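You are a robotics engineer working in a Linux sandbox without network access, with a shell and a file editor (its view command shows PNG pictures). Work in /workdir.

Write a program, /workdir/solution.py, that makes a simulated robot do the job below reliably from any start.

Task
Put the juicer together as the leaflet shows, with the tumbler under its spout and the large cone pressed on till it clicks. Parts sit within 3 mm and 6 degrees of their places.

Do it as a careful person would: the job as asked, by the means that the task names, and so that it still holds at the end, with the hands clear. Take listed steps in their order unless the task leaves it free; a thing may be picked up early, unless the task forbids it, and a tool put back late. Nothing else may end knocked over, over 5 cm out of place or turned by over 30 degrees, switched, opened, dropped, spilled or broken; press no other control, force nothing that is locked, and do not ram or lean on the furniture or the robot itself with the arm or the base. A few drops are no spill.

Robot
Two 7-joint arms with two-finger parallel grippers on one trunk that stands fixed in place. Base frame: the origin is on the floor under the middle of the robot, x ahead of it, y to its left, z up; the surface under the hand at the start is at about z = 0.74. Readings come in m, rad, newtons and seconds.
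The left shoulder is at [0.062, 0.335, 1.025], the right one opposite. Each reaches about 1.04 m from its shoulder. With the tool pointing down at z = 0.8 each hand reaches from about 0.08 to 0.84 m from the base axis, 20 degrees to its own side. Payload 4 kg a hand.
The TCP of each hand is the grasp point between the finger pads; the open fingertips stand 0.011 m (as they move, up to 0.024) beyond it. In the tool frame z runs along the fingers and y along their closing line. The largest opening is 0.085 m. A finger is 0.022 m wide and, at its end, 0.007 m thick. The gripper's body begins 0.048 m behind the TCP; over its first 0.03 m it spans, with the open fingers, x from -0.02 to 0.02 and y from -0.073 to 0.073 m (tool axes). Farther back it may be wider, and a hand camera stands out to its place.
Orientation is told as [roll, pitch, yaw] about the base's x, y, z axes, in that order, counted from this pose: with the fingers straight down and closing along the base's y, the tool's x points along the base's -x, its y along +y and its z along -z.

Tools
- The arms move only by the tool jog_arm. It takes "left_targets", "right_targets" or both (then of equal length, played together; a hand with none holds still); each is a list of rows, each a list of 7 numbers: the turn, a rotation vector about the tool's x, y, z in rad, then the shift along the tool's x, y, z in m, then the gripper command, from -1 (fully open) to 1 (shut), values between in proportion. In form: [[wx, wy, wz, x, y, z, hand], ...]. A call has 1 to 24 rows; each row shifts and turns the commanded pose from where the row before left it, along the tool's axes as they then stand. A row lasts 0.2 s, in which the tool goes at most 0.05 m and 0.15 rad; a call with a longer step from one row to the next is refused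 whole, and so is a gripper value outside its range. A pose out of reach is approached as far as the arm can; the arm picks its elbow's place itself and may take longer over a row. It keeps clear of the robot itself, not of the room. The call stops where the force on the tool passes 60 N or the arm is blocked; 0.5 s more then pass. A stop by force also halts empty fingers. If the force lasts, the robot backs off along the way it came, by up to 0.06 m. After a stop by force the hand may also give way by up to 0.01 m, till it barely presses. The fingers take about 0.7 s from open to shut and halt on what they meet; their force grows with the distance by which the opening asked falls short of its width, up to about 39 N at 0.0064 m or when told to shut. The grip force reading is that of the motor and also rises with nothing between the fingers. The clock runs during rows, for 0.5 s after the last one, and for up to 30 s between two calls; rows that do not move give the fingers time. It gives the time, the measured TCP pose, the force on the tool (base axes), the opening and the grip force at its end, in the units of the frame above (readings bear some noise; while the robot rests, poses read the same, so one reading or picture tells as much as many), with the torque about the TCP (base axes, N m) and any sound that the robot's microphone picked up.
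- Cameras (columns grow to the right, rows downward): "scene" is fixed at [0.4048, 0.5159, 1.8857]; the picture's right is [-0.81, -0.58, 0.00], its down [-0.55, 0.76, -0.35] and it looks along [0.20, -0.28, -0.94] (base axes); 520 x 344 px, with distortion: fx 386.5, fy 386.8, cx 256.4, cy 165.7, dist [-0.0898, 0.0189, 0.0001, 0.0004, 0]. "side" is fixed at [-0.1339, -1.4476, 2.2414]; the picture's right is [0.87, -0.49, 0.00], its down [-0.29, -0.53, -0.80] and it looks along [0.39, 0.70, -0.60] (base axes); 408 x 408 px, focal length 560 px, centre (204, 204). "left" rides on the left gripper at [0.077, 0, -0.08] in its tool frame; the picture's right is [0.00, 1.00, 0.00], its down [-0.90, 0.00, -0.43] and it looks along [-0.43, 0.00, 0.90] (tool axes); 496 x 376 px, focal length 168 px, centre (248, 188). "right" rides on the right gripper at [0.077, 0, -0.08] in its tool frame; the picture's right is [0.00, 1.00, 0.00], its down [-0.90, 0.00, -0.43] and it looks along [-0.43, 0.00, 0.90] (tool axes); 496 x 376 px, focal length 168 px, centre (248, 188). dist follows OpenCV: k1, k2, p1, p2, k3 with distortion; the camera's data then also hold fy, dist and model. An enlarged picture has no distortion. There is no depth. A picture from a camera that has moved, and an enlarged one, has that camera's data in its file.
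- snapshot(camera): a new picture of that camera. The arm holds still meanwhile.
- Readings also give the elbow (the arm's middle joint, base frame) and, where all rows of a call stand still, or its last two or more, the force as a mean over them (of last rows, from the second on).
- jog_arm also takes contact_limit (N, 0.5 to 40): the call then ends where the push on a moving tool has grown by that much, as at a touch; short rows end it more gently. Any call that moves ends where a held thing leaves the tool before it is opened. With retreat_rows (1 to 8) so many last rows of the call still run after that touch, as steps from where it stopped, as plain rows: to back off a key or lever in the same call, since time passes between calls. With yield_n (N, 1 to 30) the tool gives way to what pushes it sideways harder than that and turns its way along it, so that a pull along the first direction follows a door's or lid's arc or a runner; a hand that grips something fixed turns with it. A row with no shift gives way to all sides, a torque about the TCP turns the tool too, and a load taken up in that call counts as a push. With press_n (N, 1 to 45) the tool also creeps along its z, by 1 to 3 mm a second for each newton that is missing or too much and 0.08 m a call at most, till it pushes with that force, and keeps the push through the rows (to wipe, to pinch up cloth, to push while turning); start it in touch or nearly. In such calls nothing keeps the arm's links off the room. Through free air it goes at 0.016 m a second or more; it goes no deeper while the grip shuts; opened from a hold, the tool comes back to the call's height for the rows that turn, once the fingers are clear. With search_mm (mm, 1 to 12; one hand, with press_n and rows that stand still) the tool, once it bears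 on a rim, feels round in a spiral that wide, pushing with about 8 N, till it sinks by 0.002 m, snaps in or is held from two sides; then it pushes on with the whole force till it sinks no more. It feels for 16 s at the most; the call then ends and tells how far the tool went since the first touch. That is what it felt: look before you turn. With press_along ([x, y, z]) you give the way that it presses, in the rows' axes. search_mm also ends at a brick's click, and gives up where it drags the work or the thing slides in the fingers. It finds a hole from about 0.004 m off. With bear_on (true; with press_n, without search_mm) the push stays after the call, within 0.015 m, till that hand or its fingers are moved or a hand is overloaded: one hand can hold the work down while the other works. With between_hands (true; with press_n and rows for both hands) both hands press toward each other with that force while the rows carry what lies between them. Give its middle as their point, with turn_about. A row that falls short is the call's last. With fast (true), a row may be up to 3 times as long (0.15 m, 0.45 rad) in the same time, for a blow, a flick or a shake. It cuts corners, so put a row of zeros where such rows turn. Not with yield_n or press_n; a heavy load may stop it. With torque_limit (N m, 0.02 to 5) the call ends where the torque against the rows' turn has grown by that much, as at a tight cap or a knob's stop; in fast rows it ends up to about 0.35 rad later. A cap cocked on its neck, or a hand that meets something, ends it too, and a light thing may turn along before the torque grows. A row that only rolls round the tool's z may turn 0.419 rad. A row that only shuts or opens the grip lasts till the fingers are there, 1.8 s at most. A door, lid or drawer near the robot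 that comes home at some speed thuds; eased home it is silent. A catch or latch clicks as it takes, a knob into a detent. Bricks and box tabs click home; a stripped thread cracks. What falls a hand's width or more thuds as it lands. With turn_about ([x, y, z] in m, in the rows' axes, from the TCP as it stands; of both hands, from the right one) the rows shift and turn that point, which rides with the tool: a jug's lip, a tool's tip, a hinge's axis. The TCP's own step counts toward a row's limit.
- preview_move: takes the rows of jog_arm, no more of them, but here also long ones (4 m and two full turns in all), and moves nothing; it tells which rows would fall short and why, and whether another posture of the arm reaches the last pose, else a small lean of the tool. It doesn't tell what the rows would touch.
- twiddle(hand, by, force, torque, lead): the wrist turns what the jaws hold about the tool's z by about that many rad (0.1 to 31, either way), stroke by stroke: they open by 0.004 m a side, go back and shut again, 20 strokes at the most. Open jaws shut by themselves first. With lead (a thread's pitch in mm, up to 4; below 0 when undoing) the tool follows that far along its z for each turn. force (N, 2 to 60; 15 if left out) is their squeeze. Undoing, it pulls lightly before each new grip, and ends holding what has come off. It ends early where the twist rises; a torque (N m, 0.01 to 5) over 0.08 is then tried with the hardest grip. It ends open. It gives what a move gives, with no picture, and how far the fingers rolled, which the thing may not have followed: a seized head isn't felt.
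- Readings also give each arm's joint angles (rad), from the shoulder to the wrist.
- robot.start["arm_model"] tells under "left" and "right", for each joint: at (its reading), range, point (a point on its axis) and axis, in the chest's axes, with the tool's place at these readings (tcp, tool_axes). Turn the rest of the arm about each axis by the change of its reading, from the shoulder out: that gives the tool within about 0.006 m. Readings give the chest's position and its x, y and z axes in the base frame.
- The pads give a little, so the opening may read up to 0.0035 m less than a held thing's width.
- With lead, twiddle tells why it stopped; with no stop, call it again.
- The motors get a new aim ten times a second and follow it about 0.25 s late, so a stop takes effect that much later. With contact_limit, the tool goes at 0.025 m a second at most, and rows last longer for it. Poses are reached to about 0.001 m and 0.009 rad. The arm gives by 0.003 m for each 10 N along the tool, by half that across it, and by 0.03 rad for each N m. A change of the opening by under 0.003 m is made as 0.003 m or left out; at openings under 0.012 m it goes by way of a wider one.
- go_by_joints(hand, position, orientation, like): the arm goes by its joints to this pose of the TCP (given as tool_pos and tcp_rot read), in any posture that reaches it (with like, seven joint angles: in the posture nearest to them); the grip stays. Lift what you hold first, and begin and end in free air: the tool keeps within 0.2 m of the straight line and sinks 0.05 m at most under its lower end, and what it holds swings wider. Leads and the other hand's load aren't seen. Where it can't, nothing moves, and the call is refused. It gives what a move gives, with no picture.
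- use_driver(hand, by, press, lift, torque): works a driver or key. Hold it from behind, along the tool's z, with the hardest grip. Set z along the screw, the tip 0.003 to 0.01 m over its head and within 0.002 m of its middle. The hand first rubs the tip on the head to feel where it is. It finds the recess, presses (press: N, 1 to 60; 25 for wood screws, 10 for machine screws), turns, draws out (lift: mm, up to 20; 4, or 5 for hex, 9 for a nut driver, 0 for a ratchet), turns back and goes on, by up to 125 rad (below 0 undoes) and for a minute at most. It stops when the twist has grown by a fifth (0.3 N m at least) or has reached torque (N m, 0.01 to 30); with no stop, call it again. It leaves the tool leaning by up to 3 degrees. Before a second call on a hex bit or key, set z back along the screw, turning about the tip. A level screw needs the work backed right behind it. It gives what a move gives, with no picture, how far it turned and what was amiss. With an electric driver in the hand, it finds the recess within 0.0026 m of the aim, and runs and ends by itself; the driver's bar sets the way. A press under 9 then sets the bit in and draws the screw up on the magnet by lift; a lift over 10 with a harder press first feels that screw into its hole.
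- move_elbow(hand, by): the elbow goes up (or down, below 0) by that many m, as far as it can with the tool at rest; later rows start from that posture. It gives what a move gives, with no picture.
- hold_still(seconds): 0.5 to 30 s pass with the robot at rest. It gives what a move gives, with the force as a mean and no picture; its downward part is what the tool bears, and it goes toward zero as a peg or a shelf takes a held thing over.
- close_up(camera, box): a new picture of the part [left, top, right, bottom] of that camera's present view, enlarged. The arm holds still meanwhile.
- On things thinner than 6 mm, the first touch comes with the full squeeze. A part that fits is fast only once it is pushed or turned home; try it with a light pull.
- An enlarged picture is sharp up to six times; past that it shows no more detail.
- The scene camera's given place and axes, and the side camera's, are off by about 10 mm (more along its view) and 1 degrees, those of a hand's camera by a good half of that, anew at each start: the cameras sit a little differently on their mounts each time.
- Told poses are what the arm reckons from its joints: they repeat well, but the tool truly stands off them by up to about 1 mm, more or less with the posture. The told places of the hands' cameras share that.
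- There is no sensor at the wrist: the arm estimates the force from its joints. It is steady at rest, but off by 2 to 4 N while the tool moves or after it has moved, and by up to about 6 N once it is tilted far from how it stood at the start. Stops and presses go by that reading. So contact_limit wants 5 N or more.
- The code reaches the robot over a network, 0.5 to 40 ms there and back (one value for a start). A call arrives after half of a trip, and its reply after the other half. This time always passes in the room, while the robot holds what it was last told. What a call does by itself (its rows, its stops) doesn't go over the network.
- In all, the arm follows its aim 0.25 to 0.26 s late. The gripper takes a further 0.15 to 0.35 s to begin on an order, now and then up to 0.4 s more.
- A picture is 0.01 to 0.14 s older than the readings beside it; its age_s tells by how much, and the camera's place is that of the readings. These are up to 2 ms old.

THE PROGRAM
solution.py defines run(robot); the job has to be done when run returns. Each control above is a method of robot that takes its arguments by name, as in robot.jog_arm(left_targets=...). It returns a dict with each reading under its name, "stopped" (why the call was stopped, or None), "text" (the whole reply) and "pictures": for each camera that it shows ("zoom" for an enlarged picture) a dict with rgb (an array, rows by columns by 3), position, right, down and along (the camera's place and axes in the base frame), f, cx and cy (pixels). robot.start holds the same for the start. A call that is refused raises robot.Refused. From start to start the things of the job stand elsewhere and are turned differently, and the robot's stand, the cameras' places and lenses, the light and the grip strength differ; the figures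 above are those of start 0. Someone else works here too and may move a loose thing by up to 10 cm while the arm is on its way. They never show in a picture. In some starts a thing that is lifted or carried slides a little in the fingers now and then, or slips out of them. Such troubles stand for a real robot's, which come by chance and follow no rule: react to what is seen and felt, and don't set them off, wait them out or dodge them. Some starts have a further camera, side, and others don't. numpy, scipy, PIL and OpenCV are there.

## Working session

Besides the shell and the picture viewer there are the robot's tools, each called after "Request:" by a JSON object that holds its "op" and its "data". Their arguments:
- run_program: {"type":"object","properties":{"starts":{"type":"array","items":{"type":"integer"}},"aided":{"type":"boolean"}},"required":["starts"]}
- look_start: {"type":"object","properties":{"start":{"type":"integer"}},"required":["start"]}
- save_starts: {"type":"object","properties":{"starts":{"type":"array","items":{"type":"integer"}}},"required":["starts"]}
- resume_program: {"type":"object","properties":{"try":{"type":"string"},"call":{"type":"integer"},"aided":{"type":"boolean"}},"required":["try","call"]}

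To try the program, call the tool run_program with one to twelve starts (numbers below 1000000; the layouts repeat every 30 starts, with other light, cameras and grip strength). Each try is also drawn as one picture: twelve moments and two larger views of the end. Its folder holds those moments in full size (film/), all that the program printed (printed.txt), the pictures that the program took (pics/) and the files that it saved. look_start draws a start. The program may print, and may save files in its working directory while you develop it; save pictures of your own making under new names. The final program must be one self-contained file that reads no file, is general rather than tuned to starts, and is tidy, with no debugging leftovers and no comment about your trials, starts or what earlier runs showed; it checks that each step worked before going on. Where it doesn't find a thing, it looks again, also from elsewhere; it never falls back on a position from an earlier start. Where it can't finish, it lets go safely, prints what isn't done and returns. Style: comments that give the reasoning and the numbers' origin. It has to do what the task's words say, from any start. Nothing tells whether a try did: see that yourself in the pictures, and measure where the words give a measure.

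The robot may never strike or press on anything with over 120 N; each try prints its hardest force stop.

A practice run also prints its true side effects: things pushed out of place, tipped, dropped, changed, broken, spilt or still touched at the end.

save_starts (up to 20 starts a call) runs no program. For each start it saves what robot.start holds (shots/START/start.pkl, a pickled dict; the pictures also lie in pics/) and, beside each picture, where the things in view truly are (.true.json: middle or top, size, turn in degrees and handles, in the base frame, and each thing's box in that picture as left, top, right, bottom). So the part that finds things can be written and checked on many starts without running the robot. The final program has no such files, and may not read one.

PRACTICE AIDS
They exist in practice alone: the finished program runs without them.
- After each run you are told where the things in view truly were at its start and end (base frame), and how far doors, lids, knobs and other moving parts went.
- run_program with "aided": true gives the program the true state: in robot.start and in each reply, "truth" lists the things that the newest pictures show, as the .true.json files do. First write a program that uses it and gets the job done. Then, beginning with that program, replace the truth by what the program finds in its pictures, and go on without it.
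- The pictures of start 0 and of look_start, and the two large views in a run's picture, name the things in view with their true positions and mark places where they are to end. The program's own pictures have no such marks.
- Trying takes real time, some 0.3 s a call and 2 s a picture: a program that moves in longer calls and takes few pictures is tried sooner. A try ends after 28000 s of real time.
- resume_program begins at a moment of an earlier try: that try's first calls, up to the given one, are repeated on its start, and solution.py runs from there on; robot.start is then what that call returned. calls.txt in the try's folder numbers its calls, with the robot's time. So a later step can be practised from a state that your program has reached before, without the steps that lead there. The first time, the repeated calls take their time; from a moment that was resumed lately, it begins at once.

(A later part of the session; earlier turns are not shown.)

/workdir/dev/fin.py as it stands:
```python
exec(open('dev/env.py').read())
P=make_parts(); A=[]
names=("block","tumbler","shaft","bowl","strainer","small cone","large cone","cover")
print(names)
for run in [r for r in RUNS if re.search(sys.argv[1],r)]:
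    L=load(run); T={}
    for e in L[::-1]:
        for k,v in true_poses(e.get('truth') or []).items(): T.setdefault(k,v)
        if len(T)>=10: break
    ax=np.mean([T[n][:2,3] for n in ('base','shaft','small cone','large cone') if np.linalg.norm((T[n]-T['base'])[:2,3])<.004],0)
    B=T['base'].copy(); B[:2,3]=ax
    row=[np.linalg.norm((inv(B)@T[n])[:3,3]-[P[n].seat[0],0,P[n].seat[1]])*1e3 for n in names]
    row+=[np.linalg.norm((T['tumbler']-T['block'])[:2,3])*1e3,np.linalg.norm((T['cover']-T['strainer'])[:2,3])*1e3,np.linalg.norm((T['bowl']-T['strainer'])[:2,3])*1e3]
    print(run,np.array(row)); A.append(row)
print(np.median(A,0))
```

Request:
{"op": "run_program", "data": {"starts": [105,106,107,108,109,120,121,122,123,124,125,126], "aided": true}}

```text
start 105: the program ran to its end; ended at 510 s after 357 calls; force stops 0; side effects: none; picture: runs/026_start105/film.png
truly, at the start (base frame, m): juicer base middle [0.642, 0.135, 0.8], turned -92.0 degrees; drip block middle [0.45, 0.097, 0.748], turned 152.0 degrees; amber tumbler middle [0.722, -0.265, 0.774], turned -81.0 degrees; drive shaft middle [0.607, -0.14, 0.777], turned -84.0 degrees; juice bowl middle [0.708, 0.33, 0.764], turned -119.0 degrees; pulp strainer middle [0.783, -0.076, 0.76], turned 5.0 degrees; small cone middle [0.551, 0.278, 0.764], turned -123.0 degrees; dust cover middle [0.733, 0.553, 0.78], turned 71.0 degrees; large cone middle [0.485, -0.03, 0.771], turned 119.0 degrees; shaft stand middle [0.607, -0.14, 0.749], turned -84.0 degrees
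truly, at the end (base frame, m): juicer base middle [0.642, 0.135, 0.8], turned -92.0 degrees; drip block middle [0.568, 0.137, 0.762], turned -91.0 degrees; amber tumbler middle [0.568, 0.137, 0.804], turned -38.0 degrees; drive shaft middle [0.678, 0.134, 0.878], turned -92.0 degrees; juice bowl middle [0.662, 0.134, 0.869], turned -91.0 degrees; pulp strainer middle [0.679, 0.134, 0.89], turned 19.0 degrees; small cone middle [0.679, 0.133, 0.9], turned -152.0 degrees; dust cover middle [0.68, 0.133, 0.936], turned 40.0 degrees; large cone middle [0.679, 0.133, 0.907], turned 149.0 degrees

start 106: the program ran to its end; ended at 641 s after 407 calls; force stops 0; side effects: none; picture: runs/026_start106/film.png
truly, at the start (base frame, m): juicer base middle [0.616, 0.01, 0.8], turned -88.0 degrees; drip block middle [0.413, 0.311, 0.748], turned -166.0 degrees; amber tumbler middle [0.478, 0.164, 0.774], turned 94.0 degrees; drive shaft middle [0.396, -0.174, 0.777], turned -113.0 degrees; juice bowl middle [0.682, 0.189, 0.764], turned -113.0 degrees; pulp strainer middle [0.737, -0.183, 0.76], turned 103.0 degrees; small cone middle [0.459, -0.024, 0.764], turned 179.0 degrees; dust cover middle [0.686, 0.424, 0.78], turned -158.0 degrees; large cone middle [0.583, -0.171, 0.771], turned 159.0 degrees; shaft stand middle [0.396, -0.174, 0.749], turned -113.0 degrees
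truly, at the end (base frame, m): juicer base middle [0.616, 0.01, 0.8], turned -88.0 degrees; drip block middle [0.542, 0.007, 0.762], turned 92.0 degrees; amber tumbler middle [0.542, 0.007, 0.804], turned 81.0 degrees; drive shaft middle [0.652, 0.011, 0.878], turned -87.0 degrees; juice bowl middle [0.636, 0.009, 0.869], turned -88.0 degrees; pulp strainer middle [0.651, 0.01, 0.89], turned 119.0 degrees; small cone middle [0.653, 0.011, 0.9], turned 156.0 degrees; dust cover middle [0.651, 0.011, 0.936], turned 160.0 degrees; large cone middle [0.652, 0.011, 0.907], turned -44.0 degrees

start 107: the program ran to its end; ended at 596 s after 369 calls; force stops 0; side effects: none; picture: runs/026_start107/film.png
truly, at the start (base frame, m): juicer base middle [0.654, -0.105, 0.8], turned -122.0 degrees; drip block middle [0.587, 0.108, 0.748], turned -33.0 degrees; amber tumbler middle [0.456, -0.033, 0.774], turned -121.0 degrees; drive shaft middle [0.51, -0.262, 0.777], turned -122.0 degrees; juice bowl middle [0.766, 0.131, 0.764], turned -121.0 degrees; pulp strainer middle [0.677, -0.419, 0.76], turned -41.0 degrees; small cone middle [0.71, 0.332, 0.764], turned -76.0 degrees; dust cover middle [0.587, 0.355, 0.78], turned 177.0 degrees; large cone middle [0.477, -0.389, 0.771], turned -120.0 degrees; shaft stand middle [0.51, -0.262, 0.749], turned -122.0 degrees
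truly, at the end (base frame, m): juicer base middle [0.654, -0.105, 0.8], turned -122.0 degrees; drip block middle [0.591, -0.066, 0.762], turned -122.0 degrees; amber tumbler middle [0.592, -0.066, 0.804], turned -138.0 degrees; drive shaft middle [0.685, -0.124, 0.878], turned -122.0 degrees; juice bowl middle [0.671, -0.115, 0.869], turned -122.0 degrees; pulp strainer middle [0.684, -0.124, 0.89], turned -14.0 degrees; small cone middle [0.685, -0.123, 0.9], turned -62.0 degrees; dust cover middle [0.684, -0.124, 0.936], turned 55.0 degrees; large cone middle [0.685, -0.123, 0.907], turned -168.0 degrees; shaft stand middle [0.51, -0.262, 0.749], turned -122.0 degrees

start 108: the program ran to its end; ended at 782 s after 509 calls; force stops 0; side effects: none; picture: runs/026_start108/film.png
truly, at the start (base frame, m): juicer base middle [0.682, 0.067, 0.8], turned -89.0 degrees; drip block middle [0.479, 0.2, 0.748], turned -142.0 degrees; amber tumbler middle [0.717, -0.094, 0.774], turned -116.0 degrees; drive shaft middle [0.599, -0.155, 0.777], turned -120.0 degrees; juice bowl middle [0.691, 0.294, 0.764], turned -111.0 degrees; pulp strainer middle [0.691, -0.382, 0.76], turned -85.0 degrees; small cone middle [0.501, 0.069, 0.764], turned 151.0 degrees; dust cover middle [0.681, 0.508, 0.78], turned -167.0 degrees; large cone middle [0.64, -0.246, 0.771], turned 76.0 degrees; shaft stand middle [0.599, -0.155, 0.749], turned -120.0 degrees
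truly, at the end (base frame, m): juicer base middle [0.683, 0.067, 0.8], turned -89.0 degrees; drip block middle [0.609, 0.066, 0.762], turned 91.0 degrees; amber tumbler middle [0.607, 0.064, 0.804], turned -85.0 degrees; drive shaft middle [0.719, 0.067, 0.878], turned -89.0 degrees; juice bowl middle [0.702, 0.067, 0.869], turned -89.0 degrees; pulp strainer middle [0.718, 0.067, 0.89], turned -71.0 degrees; small cone middle [0.718, 0.067, 0.9], turned 90.0 degrees; dust cover middle [0.719, 0.068, 0.936], turned 163.0 degrees; large cone middle [0.718, 0.067, 0.907], turned 166.0 degrees

start 109: the program ran to its end; ended at 544 s after 344 calls; force stops 0; side effects: none; picture: runs/026_start109/film.png
truly, at the start (base frame, m): juicer base middle [0.707, 0.053, 0.8], turned -90.0 degrees; drip block middle [0.486, 0.171, 0.748], turned 32.0 degrees; amber tumbler middle [0.467, 0.069, 0.774], turned -31.0 degrees; drive shaft middle [0.515, -0.135, 0.777], turned -47.0 degrees; juice bowl middle [0.739, 0.24, 0.764], turned -112.0 degrees; pulp strainer middle [0.765, -0.193, 0.76], turned -66.0 degrees; small cone middle [0.595, 0.251, 0.764], turned -86.0 degrees; dust cover middle [0.468, 0.406, 0.78], turned -69.0 degrees; large cone middle [0.563, -0.291, 0.771], turned 71.0 degrees; shaft stand middle [0.515, -0.135, 0.749], turned -47.0 degrees
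truly, at the end (base frame, m): juicer base middle [0.707, 0.053, 0.8], turned -90.0 degrees; drip block middle [0.634, 0.053, 0.762], turned -91.0 degrees; amber tumbler middle [0.634, 0.055, 0.804], turned -31.0 degrees; drive shaft middle [0.744, 0.053, 0.878], turned -30.0 degrees; juice bowl middle [0.728, 0.053, 0.869], turned -91.0 degrees; pulp strainer middle [0.744, 0.053, 0.89], turned -37.0 degrees; small cone middle [0.744, 0.053, 0.9], turned -150.0 degrees; dust cover middle [0.744, 0.053, 0.936], turned -172.0 degrees; large cone middle [0.744, 0.053, 0.907], turned 89.0 degrees

start 120: the program ran to its end; ended at 724 s after 411 calls; force stops 0; side effects: none; picture: runs/026_start120/film.png
truly, at the start (base frame, m): juicer base middle [0.512, 0.249, 0.8], turned -129.0 degrees; drip block middle [0.554, 0.513, 0.748], turned 106.0 degrees; amber tumbler middle [0.511, 0.038, 0.774], turned 72.0 degrees; drive shaft middle [0.703, -0.175, 0.777], turned -106.0 degrees; juice bowl middle [0.77, 0.333, 0.764], turned -113.0 degrees; pulp strainer middle [0.922, -0.063, 0.76], turned 162.0 degrees; small cone middle [0.734, 0.053, 0.764], turned -164.0 degrees; dust cover middle [0.761, 0.569, 0.78], turned 136.0 degrees; large cone middle [0.623, 0.054, 0.771], turned 48.0 degrees; shaft stand middle [0.703, -0.175, 0.749], turned -106.0 degrees
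truly, at the end (base frame, m): juicer base middle [0.512, 0.249, 0.8], turned -129.0 degrees; drip block middle [0.454, 0.295, 0.762], turned -129.0 degrees; amber tumbler middle [0.454, 0.296, 0.804], turned 93.0 degrees; drive shaft middle [0.54, 0.226, 0.878], turned -68.0 degrees; juice bowl middle [0.528, 0.236, 0.869], turned -128.0 degrees; pulp strainer middle [0.541, 0.226, 0.89], turned -113.0 degrees; small cone middle [0.541, 0.227, 0.9], turned -127.0 degrees; dust cover middle [0.541, 0.226, 0.936], turned 113.0 degrees; large cone middle [0.541, 0.227, 0.907], turned 66.0 degrees

start 121: the program ran to its end; ended at 642 s after 402 calls; force stops 0; side effects: none; picture: runs/026_start121/film.png
truly, at the start (base frame, m): juicer base middle [0.677, -0.091, 0.8], turned -91.0 degrees; drip block middle [0.446, 0.046, 0.748], turned -11.0 degrees; amber tumbler middle [0.447, -0.048, 0.774], turned -117.0 degrees; drive shaft middle [0.497, -0.259, 0.777], turned -96.0 degrees; juice bowl middle [0.738, 0.116, 0.764], turned 73.0 degrees; pulp strainer middle [0.881, -0.283, 0.76], turned -82.0 degrees; small cone middle [0.475, 0.165, 0.764], turned 135.0 degrees; dust cover middle [0.611, 0.326, 0.78], turned 20.0 degrees; large cone middle [0.63, -0.37, 0.771], turned -132.0 degrees; shaft stand middle [0.497, -0.259, 0.749], turned -96.0 degrees
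truly, at the end (base frame, m): juicer base middle [0.639, -0.174, 0.8], turned -92.0 degrees; drip block middle [0.564, -0.171, 0.762], turned 88.0 degrees; amber tumbler middle [0.565, -0.17, 0.804], turned -134.0 degrees; drive shaft middle [0.675, -0.175, 0.878], turned -94.0 degrees; juice bowl middle [0.658, -0.175, 0.869], turned -92.0 degrees; pulp strainer middle [0.675, -0.175, 0.89], turned -70.0 degrees; small cone middle [0.675, -0.175, 0.9], turned 146.0 degrees; dust cover middle [0.676, -0.176, 0.936], turned -102.0 degrees; large cone middle [0.675, -0.175, 0.907], turned -107.0 degrees; shaft stand middle [0.497, -0.259, 0.749], turned -96.0 degrees

start 122: the program ran to its end; ended at 529 s after 358 calls; force stops 0; side effects: none; picture: runs/026_start122/film.png
truly, at the start (base frame, m): juicer base middle [0.671, 0.075, 0.8], turned -95.0 degrees; drip block middle [0.49, -0.015, 0.748], turned 29.0 degrees; amber tumbler middle [0.574, -0.263, 0.774], turned -75.0 degrees; drive shaft middle [0.468, -0.165, 0.777], turned -101.0 degrees; juice bowl middle [0.735, 0.264, 0.764], turned -118.0 degrees; pulp strainer middle [0.717, -0.096, 0.76], turned -93.0 degrees; small cone middle [0.412, 0.292, 0.764], turned -115.0 degrees; dust cover middle [0.747, 0.469, 0.78], turned -35.0 degrees; large cone middle [0.7, -0.254, 0.771], turned 33.0 degrees; shaft stand middle [0.468, -0.165, 0.749], turned -101.0 degrees
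truly, at the end (base frame, m): juicer base middle [0.671, 0.075, 0.8], turned -95.0 degrees; drip block middle [0.597, 0.081, 0.762], turned 85.0 degrees; amber tumbler middle [0.597, 0.081, 0.804], turned -49.0 degrees; drive shaft middle [0.707, 0.072, 0.878], turned -93.0 degrees; juice bowl middle [0.69, 0.074, 0.869], turned -94.0 degrees; pulp strainer middle [0.706, 0.072, 0.89], turned -84.0 degrees; small cone middle [0.707, 0.072, 0.9], turned -32.0 degrees; dust cover middle [0.706, 0.073, 0.936], turned -70.0 degrees; large cone middle [0.707, 0.072, 0.907], turned 97.0 degrees

start 123: the program ran to its end; ended at 515 s after 345 calls; force stops 0; side effects: none; picture: runs/026_start123/film.png
truly, at the start (base frame, m): juicer base middle [0.637, 0.071, 0.8], turned -84.0 degrees; drip block middle [0.412, 0.211, 0.748], turned -5.0 degrees; amber tumbler middle [0.522, 0.183, 0.774], turned -80.0 degrees; drive shaft middle [0.491, -0.056, 0.777], turned -85.0 degrees; juice bowl middle [0.686, 0.284, 0.764], turned -109.0 degrees; pulp strainer middle [0.802, -0.114, 0.76], turned -113.0 degrees; small cone middle [0.408, 0.315, 0.764], turned 86.0 degrees; dust cover middle [0.683, 0.463, 0.78], turned -92.0 degrees; large cone middle [0.645, -0.248, 0.771], turned 86.0 degrees; shaft stand middle [0.491, -0.056, 0.749], turned -85.0 degrees
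truly, at the end (base frame, m): juicer base middle [0.637, 0.071, 0.8], turned -84.0 degrees; drip block middle [0.564, 0.064, 0.762], turned -84.0 degrees; amber tumbler middle [0.564, 0.063, 0.804], turned -89.0 degrees; drive shaft middle [0.673, 0.075, 0.878], turned -83.0 degrees; juice bowl middle [0.657, 0.074, 0.869], turned -86.0 degrees; pulp strainer middle [0.673, 0.075, 0.89], turned -91.0 degrees; small cone middle [0.673, 0.076, 0.9], turned 157.0 degrees; dust cover middle [0.673, 0.075, 0.936], turned -130.0 degrees; large cone middle [0.673, 0.076, 0.907], turned 68.0 degrees

start 124: the program ran to its end; ended at 572 s after 373 calls; force stops 0; side effects: none; picture: runs/026_start124/film.png
truly, at the start (base frame, m): juicer base middle [0.622, -0.004, 0.8], turned -93.0 degrees; drip block middle [0.429, 0.0, 0.748], turned -79.0 degrees; amber tumbler middle [0.602, -0.164, 0.774], turned -102.0 degrees; drive shaft middle [0.612, -0.325, 0.777], turned -94.0 degrees; juice bowl middle [0.692, 0.183, 0.764], turned -120.0 degrees; pulp strainer middle [0.744, -0.191, 0.76], turned -12.0 degrees; small cone middle [0.434, 0.227, 0.764], turned -104.0 degrees; dust cover middle [0.687, 0.392, 0.78], turned 24.0 degrees; large cone middle [0.44, -0.209, 0.771], turned -162.0 degrees; shaft stand middle [0.612, -0.325, 0.749], turned -94.0 degrees
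truly, at the end (base frame, m): juicer base middle [0.622, -0.004, 0.8], turned -93.0 degrees; drip block middle [0.548, 0.0, 0.762], turned 87.0 degrees; amber tumbler middle [0.549, 0.0, 0.804], turned -91.0 degrees; drive shaft middle [0.658, -0.007, 0.878], turned -93.0 degrees; juice bowl middle [0.642, -0.006, 0.869], turned -94.0 degrees; pulp strainer middle [0.659, -0.007, 0.89], turned -2.0 degrees; small cone middle [0.658, -0.006, 0.9], turned -153.0 degrees; dust cover middle [0.659, -0.007, 0.936], turned -25.0 degrees; large cone middle [0.658, -0.006, 0.907], turned -139.0 degrees; shaft stand middle [0.612, -0.325, 0.749], turned -94.0 degrees

start 125: the program ran to its end; ended at 1477 s after 645 calls; force stops 0; side effects: none; picture: runs/026_start125/film.png
truly, at the start (base frame, m): juicer base middle [0.681, 0.086, 0.8], turned -76.0 degrees; drip block middle [0.463, 0.199, 0.748], turned -14.0 degrees; amber tumbler middle [0.411, 0.023, 0.774], turned 50.0 degrees; drive shaft middle [0.506, -0.15, 0.777], turned -66.0 degrees; juice bowl middle [0.603, 0.287, 0.764], turned -95.0 degrees; pulp strainer middle [0.724, -0.13, 0.76], turned -100.0 degrees; small cone middle [0.429, 0.333, 0.764], turned -4.0 degrees; dust cover middle [0.563, 0.459, 0.78], turned -74.0 degrees; large cone middle [0.538, -0.331, 0.771], turned 22.0 degrees; shaft stand middle [0.506, -0.15, 0.749], turned -66.0 degrees
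truly, at the end (base frame, m): juicer base middle [0.681, 0.09, 0.8], turned -79.0 degrees; drip block middle [0.609, 0.076, 0.762], turned 101.0 degrees; amber tumbler middle [0.61, 0.075, 0.804], turned 56.0 degrees; drive shaft middle [0.717, 0.097, 0.878], turned -18.0 degrees; juice bowl middle [0.701, 0.093, 0.869], turned -79.0 degrees; pulp strainer middle [0.755, -0.213, 0.76], turned -108.0 degrees; small cone middle [0.429, 0.333, 0.764], turned -4.0 degrees; dust cover middle [0.563, 0.459, 0.78], turned -74.0 degrees; large cone middle [0.538, -0.331, 0.771], turned 22.0 degrees
Stopped: the strainer could not be put in its place. Not in place: strainer, small cone, large cone, cover

start 126: the program ran to its end; ended at 565 s after 371 calls; force stops 0; side effects: none; picture: runs/026_start126/film.png
truly, at the start (base frame, m): juicer base middle [0.718, 0.098, 0.8], turned -84.0 degrees; drip block middle [0.536, 0.134, 0.748], turned -159.0 degrees; amber tumbler middle [0.567, -0.281, 0.774], turned -25.0 degrees; drive shaft middle [0.625, -0.165, 0.777], turned -75.0 degrees; juice bowl middle [0.752, 0.301, 0.764], turned -107.0 degrees; pulp strainer middle [0.864, -0.1, 0.76], turned -59.0 degrees; small cone middle [0.535, 0.253, 0.764], turned -129.0 degrees; dust cover middle [0.509, 0.445, 0.78], turned -168.0 degrees; large cone middle [0.681, -0.045, 0.771], turned 12.0 degrees; shaft stand middle [0.625, -0.165, 0.749], turned -75.0 degrees
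truly, at the end (base frame, m): juicer base middle [0.718, 0.098, 0.8], turned -84.0 degrees; drip block middle [0.645, 0.089, 0.762], turned 96.0 degrees; amber tumbler middle [0.644, 0.09, 0.804], turned 41.0 degrees; drive shaft middle [0.753, 0.102, 0.878], turned -23.0 degrees; juice bowl middle [0.737, 0.101, 0.869], turned -85.0 degrees; pulp strainer middle [0.753, 0.102, 0.89], turned -38.0 degrees; small cone middle [0.754, 0.102, 0.9], turned -83.0 degrees; dust cover middle [0.752, 0.102, 0.936], turned -132.0 degrees; large cone middle [0.754, 0.102, 0.907], turned 21.0 degrees
```

```bash
cd /workdir && for r in runs/026_*; do echo -n "$r"; tail -1 $r/trace.txt; grep -E "TROUBLE|STOP" $r/trace.txt | cut -c1-150; done; python dev/fin.py '^026'; python dev/offs2.py cover '^026' | tail -2; sed -n '/======== strainer/,$p' runs/026_start125/trace.txt | cut -c1-170 | head -150
```

```text
runs/026_start105 357  510.3  END OK 2.2 real 1132 cpu 90
runs/026_start106 407  641.3  END OK 1.7 real 1310 cpu 122
 261  402.7      STOP stopped in row 16 (left hand): the held thing left the tool; the commanded pose is now the measured one
 261  402.7      TROUBLE in seat it slipped out of the fingers
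runs/026_start107 369  595.4  END OK 1.2 real 1218 cpu 111
runs/026_start108 509  782.2  END OK 2.6 real 1558 cpu 130
runs/026_start109 344  544.0  END OK 2.2 real 1146 cpu 99
runs/026_start120 411  724.2  END OK 1.2 real 1408 cpu 158
 161  284.2      STOP stopped in row 16 (left hand): the held thing left the tool; the commanded pose is now the measured one
 161  284.2      TROUBLE in seat it slipped out of the fingers
runs/026_start121 402  641.7  END OK 1.4 real 1266 cpu 111
runs/026_start122 358  528.6  END OK 1.4 real 1167 cpu 93
runs/026_start123 345  515.4  END OK 1.3 real 1113 cpu 97
runs/026_start124 373  571.9  END OK 1.5 real 1199 cpu 105
runs/026_start125 645 1476.9  END ['strainer', 'small cone', 'large cone', 'cover'] 463.5 real 9552 cpu 7029
  63  136.9        STOP stopped in row 3 (left hand): it sank and bears again, or is held from two sides; the commanded pose is now th
  70  153.2        STOP stopped in row 3 (left hand): it sank and bears again, or is held from two sides; the commanded pose is now th
  80  177.4        TROUBLE in work_in it does not go down
 355  554.0        STOP stopped in row 3 (left hand): it sank and bears again, or is held from two sides; the commanded pose is now th
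 364  580.9        STOP stopped in row 3 (left hand): it sank and bears again, or is held from two sides; the commanded pose is now th
 365  594.6        STOP stopped in row 3 (left hand): it sank and bears again, or is held from two sides; the commanded pose is now th
 432  674.0        STOP stopped in row 3 (left hand): it sank and bears again, or is held from two sides; the commanded pose is now th
 441  701.6        STOP stopped in row 3 (left hand): it sank and bears again, or is held from two sides; the commanded pose is now th
 442  711.5        STOP stopped in row 3 (left hand): it sank and bears again, or is held from two sides; the commanded pose is now th
 642 1470.7    TROUBLE in attend the strainer could not be put in its place
runs/026_start126 371  565.1  END OK 1.8 real 1210 cpu 102
('block', 'tumbler', 'shaft', 'bowl', 'strainer', 'small cone', 'large cone', 'cover')
026_start105 [0.6 0.6 0.8 0.6 0.8 0.7 2.1 1.6 0.0 1.4 1.0]
026_start106 [0.4 0.4 0.3 1.5 1.6 0.8 2.0 1.2 0.0 1.0 1.1]
026_start107 [1.0 0.9 0.5 0.3 1.0 0.5 2.1 1.0 1.0 0.0 0.8]
026_start108 [0.9 2.0 0.5 0.5 0.5 0.5 2.1 1.0 2.8 1.4 0.3]
026_start109 [0.3 2.0 0.3 0.4 0.3 0.3 2.0 0.3 2.0 0.0 0.3]
026_start120 [1.3 1.0 0.8 0.5 0.8 0.7 2.1 0.8 1.0 0.0 0.4]
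026_start121 [1.1 1.2 0.1 1.1 0.1 0.1 2.0 1.4 1.4 1.4 1.2]
026_start122 [0.7 0.7 0.0 1.4 1.0 0.0 2.0 1.4 0.0 1.0 0.9]
026_start123 [0.5 1.0 0.4 0.3 0.4 0.6 2.1 0.4 1.0 0.0 0.1]
026_start124 [0.5 1.0 0.8 0.9 1.3 0.2 2.0 1.3 1.0 0.0 1.0]
026_start125 [  0.3   1.6   0.3   0.9 338.3 396.2 483.8 423.1   1.4 698.9 311.4]
026_start126 [1.6 0.5 0.7 0.9 0.7 0.3 2.0 1.7 1.4 1.0 0.4]
[0.6 1.0 0.5 0.7 0.8 0.5 2.0 1.3 1.0 1.0 0.8]
[0.3 0.2] [0.3 0.1] [0.1 0.1] [ 1.0 -0.5] [ 0.3 -0.4] [ 0.0 -0.2] [ 0.0 -0.2]
[0.5 0.3] [0.7 0.5] [0.3 0.4] [0.8 0.5] [1.1 0.2] [1.0 0.6] [1.0 0.6]
 452  724.3  attend ======== strainer
 452  724.3    examine strainer
 454  730.6      fit confirm1 strainer 0.55 tilt 0.0/0 err [-1.1 -2.5  0.0] moved [-1.6 -2.8  0.0]
 456  734.5      fit confirm2 strainer 0.79 tilt 1.5/0 err [ 0.2 -1.3  3.1] moved [ 0.3 -1.6  3.1]
 456  734.5    misfit 32.73 
 456  734.5    plan_relay None
 456  734.5    plan_nudge right cost 0.1 lean 9 goal [ 764.2 -200.6  740.0] tilt 0
 456  734.5    shove strainer
 464  789.9    shove [ 1.0 -2.2  0.0]
 464  789.9    examine base
 466  793.9      fit confirm1 base 0.61 tilt 0.0/0 err [ 2.6  0.7 -0.0] yaw 1.7 moved [-0.2  1.0  0.0]
 468  797.9      fit confirm2 base 0.63 tilt 0.0/0 err [ 2.5  0.6 -0.0] yaw 0.9 moved [-0.2  0.4  0.0]
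 468  797.9    examine strainer
 468  797.9      look_round [ 765.2 -202.8  740.0] 0.2
 474  811.0      candidates strainer 1  z0 tilt 0.0/0 err [ 0.3 -1.2  0.0]
 476  818.8      fit confirm1 strainer 0.88 tilt 0.0/0 err [ 0.2 -0.9  0.0] moved [-0.1  0.3  0.0]
 476  818.8    misfit 41.73 
 476  818.8    plan_relay None
 476  818.8    plan_nudge right cost 0.2 lean 15 goal [ 721.2 -121.7  740.0] tilt 0
 476  818.8    shove strainer
 483  865.1    shove [1.4 0.6 0.0]
 483  865.1    examine base
 485  868.4      fit confirm1 base 0.61 tilt 0.0/0 err [ 1.1  2.1 -0.0] yaw 1.4 moved [-1.5  1.8  0.0]
 487  872.6      fit confirm2 base 0.62 tilt 0.0/0 err [-0.4  1.7 -0.0] yaw 1.8 moved [-3.1  1.7  0.0]
 487  872.6    examine strainer
 487  872.6      look_round [ 722.7 -121.0  740.0] 0.2
 493  885.8      candidates strainer 1  z0 tilt 0.0/0 err [0.3 0.0 0.0]
 495  893.2      fit confirm1 strainer 0.84 tilt 0.0/0 err [ 0.5 -0.3  0.0] moved [ 0.2 -0.4  0.0]
 495  893.2    misfit 32.07 
 495  893.2    plan_relay None
 495  893.2    plan_nudge right cost 0.1 lean -12 goal [729.5 -44.3 740.0] tilt 0
 495  893.2    shove strainer
 502  942.6    shove [ 0.5 -0.6  0.0]
 502  942.6    examine base
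 504  946.9      fit confirm1 base 0.57 tilt 0.0/0 err [1.9 1.0 0.0] yaw 1.4 moved [ 2.4 -1.1  0.0]
 506  951.0      fit confirm2 base 0.61 tilt 0.0/0 err [1.9 1.0 0.0] yaw 1.1 moved [ 2.4 -1.2  0.0]
 508  957.0      fit confirm3 base 0.60 tilt 0.0/0 err [2.0 0.4 0.0] yaw 1.8 moved [ 2.5 -1.3  0.0]
 508  957.0    examine strainer
 508  957.0      look_round [730.1 -44.9 740.0] 0.2
 514  968.3      candidates strainer 1  z0 tilt 0.0/0 err [-0.1 -0.6  0.0]
 516  975.6      fit confirm1 strainer 0.89 tilt 0.0/0 err [ 0.2 -1.4  0.0] moved [ 0.3 -0.8  0.0]
 516  975.6    misfit 28.89 
 516  975.6    plan_relay None
 516  975.6    plan_nudge right cost 0.3 lean 5 goal [799.5 -99.4 740.0] tilt 0
 516  975.6    shove strainer
 524 1024.0    shove [ 0.9 -0.4  0.0]
 524 1024.0    examine base
 526 1027.3      fit confirm1 base 0.64 tilt 0.0/0 err [2.6 0.7 0.0] yaw 1.6 moved [0.6 0.1 0.0]
 526 1027.3    examine strainer
 526 1027.3      look_round [800.4 -99.8 740.0] 0.2
 532 1037.7      candidates strainer 1  z0 tilt 0.0/0 err [ 0.0 -0.6  0.0]
 534 1044.8      fit confirm1 strainer 0.87 tilt 0.0/0 err [ 0.0 -0.8  0.0] moved [-0.0 -0.2  0.0]
 534 1044.8    misfit 29.01 
 534 1044.8    plan_relay None
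 534 1044.8    plan_nudge right cost 1.4 lean 34 goal [712.0 -90.8 740.0] tilt 0
 534 1044.8    shove strainer
 541 1088.2    shove [46.6 -1.0  0.0]
 541 1088.2    examine base
 543 1091.0      fit confirm1 base 0.60 tilt 0.0/0 err [1.1 0.1 0.0] yaw 0.6 moved [-1.4 -1.2  0.0]
 545 1095.0      fit confirm2 base 0.60 tilt 0.0/0 err [ 1.2 -0.1  0.0] yaw 0.7 moved [-1.3 -1.3  0.0]
 547 1101.1      fit confirm3 base 0.60 tilt 0.0/0 err [1.0 0.1 0.0] yaw 0.7 moved [-1.5 -1.2  0.0]
 547 1101.1    examine strainer
 547 1101.1      look_round [758.6 -91.8 740.0] 0.2
 553 1112.5      candidates strainer 1  z0 tilt 0.0/0 err [ 0.6 -0.2  0.0]
 555 1119.5      fit confirm1 strainer 0.89 tilt 0.0/0 err [-0.2  0.0  0.0] moved [-0.8  0.2  0.0]
 555 1119.5    misfit 28.89 
 555 1119.5    plan_relay None
 555 1119.5    plan_nudge right cost 0.1 lean -15 goal [ 821.0 -131.0  740.0] tilt 0
 555 1119.5    shove strainer
 562 1168.7    shove [ 1.1 -0.1  0.0]
 562 1168.7    examine base
 564 1173.9      fit confirm1 base 0.61 tilt 0.0/0 err [2.2 1.5 0.0] yaw 1.8 moved [1.0 2.1 0.0]
 566 1178.0      fit confirm2 base 0.65 tilt 0.0/0 err [1.5 2.2 0.0] yaw 1.5 moved [0.4 2.7 0.0]
 566 1178.0    examine strainer
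 566 1178.0      look_round [ 822.2 -131.1  740.0] 0.2
 572 1191.4      candidates strainer 1  z0 tilt 0.0/0 err [-1.2 -1.0  0.0]
 574 1198.1      fit confirm1 strainer 0.88 tilt 0.0/0 err [-0.3  0.1  0.0] moved [0.9 1.2 0.0]
 574 1198.1    misfit 34.71 
 574 1198.1    plan_relay None
 574 1198.1    plan_nudge right cost 0.4 lean 31 goal [809.7 -44.9 740.0] tilt 0
 574 1198.1    shove strainer
 582 1246.6    shove [0.7 0.3 0.0]
 582 1246.6    examine base
 585 1250.0      fit confirm1 base 0.62 tilt 0.0/0 err [ 2.2  1.0 -0.0] yaw 1.8 moved [ 0.6 -1.0  0.0]
 587 1254.0      fit confirm2 base 0.61 tilt 0.0/0 err [ 1.9  1.0 -0.0] yaw 1.1 moved [ 0.4 -1.5  0.0]
 589 1260.1      fit confirm3 base 0.58 tilt 0.0/0 err [ 1.9  1.0 -0.0] yaw 1.7 moved [ 0.3 -1.1  0.0]
 589 1260.1    examine strainer
 589 1260.1      look_round [810.5 -44.5 740.0] 0.2
 595 1271.5      candidates strainer 1  z0 tilt 0.0/0 err [ 0.9 -0.4  0.0]
 597 1278.2      fit confirm1 strainer 0.74 tilt 0.0/0 err [ 0.9 -1.2  0.0] moved [ 0.1 -0.9  0.0]
 597 1278.2    misfit 28.89 
 597 1278.2    plan_relay None
 597 1278.2    plan_nudge right cost 1.7 lean 0 goal [ 740.6 -101.2  740.0] tilt 0
 597 1278.2    shove strainer
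 604 1321.0    shove [69.3 40.0  0.0]
 604 1321.0    examine strainer
 606 1325.3      fit confirm1 strainer 0.08 tilt 0.0/0 err [36.6 10.2  0.0] moved [-11.3 -12.5   0.0]
 608 1329.2      fit confirm2 strainer 0.06 tilt 0.0/0 err [36.8 11.6  0.0] moved [-11.2 -11.2   0.0]
 608 1329.2      look_round [809.9 -61.2 740.0] 0.2
 614 1342.5      candidates strainer 1  z0 tilt 0.0/0 err [0.1 1.2 0.0]
 616 1350.4      fit confirm1 strainer 0.88 tilt 0.0/0 err [0.3 0.4 0.0] moved [ 0.3 -0.8  0.0]
 616 1350.4    misfit 28.89 
 616 1350.4    plan_relay None
 616 1350.4    plan_nudge right cost 1.0 lean 34 goal [ 722.3 -152.9  740.0] tilt 0
 616 1350.4    shove strainer
 623 1398.9    shove [ 1.1 -0.2  0.0]
 623 1398.9    examine base
 626 1402.1      fit confirm1 base 0.64 tilt 0.0/0 err [ 2.0  1.4 -0.0] yaw 1.4 moved [0.1 0.3 0.0]
 626 1402.1    examine strainer
 626 1402.1      look_round [ 723.5 -153.1  740.0] 0.2
 633 1415.2      candidates strainer 1  z0 tilt 0.0/0 err [0.5 0.3 0.0]
 635 1422.7      fit confirm1 strainer 0.88 tilt 0.0/0 err [0.7 0.0 0.0] moved [ 0.2 -0.3  0.0]
 635 1422.7    misfit 36.17 
 635 1422.7    plan_relay None
 635 1422.7    plan_nudge right cost 0.1 lean -17 goal [ 760.7 -223.3  740.0] tilt 0
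 635 1422.7    shove strainer
 642 1470.7    shove [ 0.9 -2.5  0.0]
 642 1470.7    TROUBLE in attend the strainer could not be put in its place
 645 1476.9  END ['strainer', 'small cone', 'large cone', 'cover'] 463.5 real 9552 cpu 7029
```

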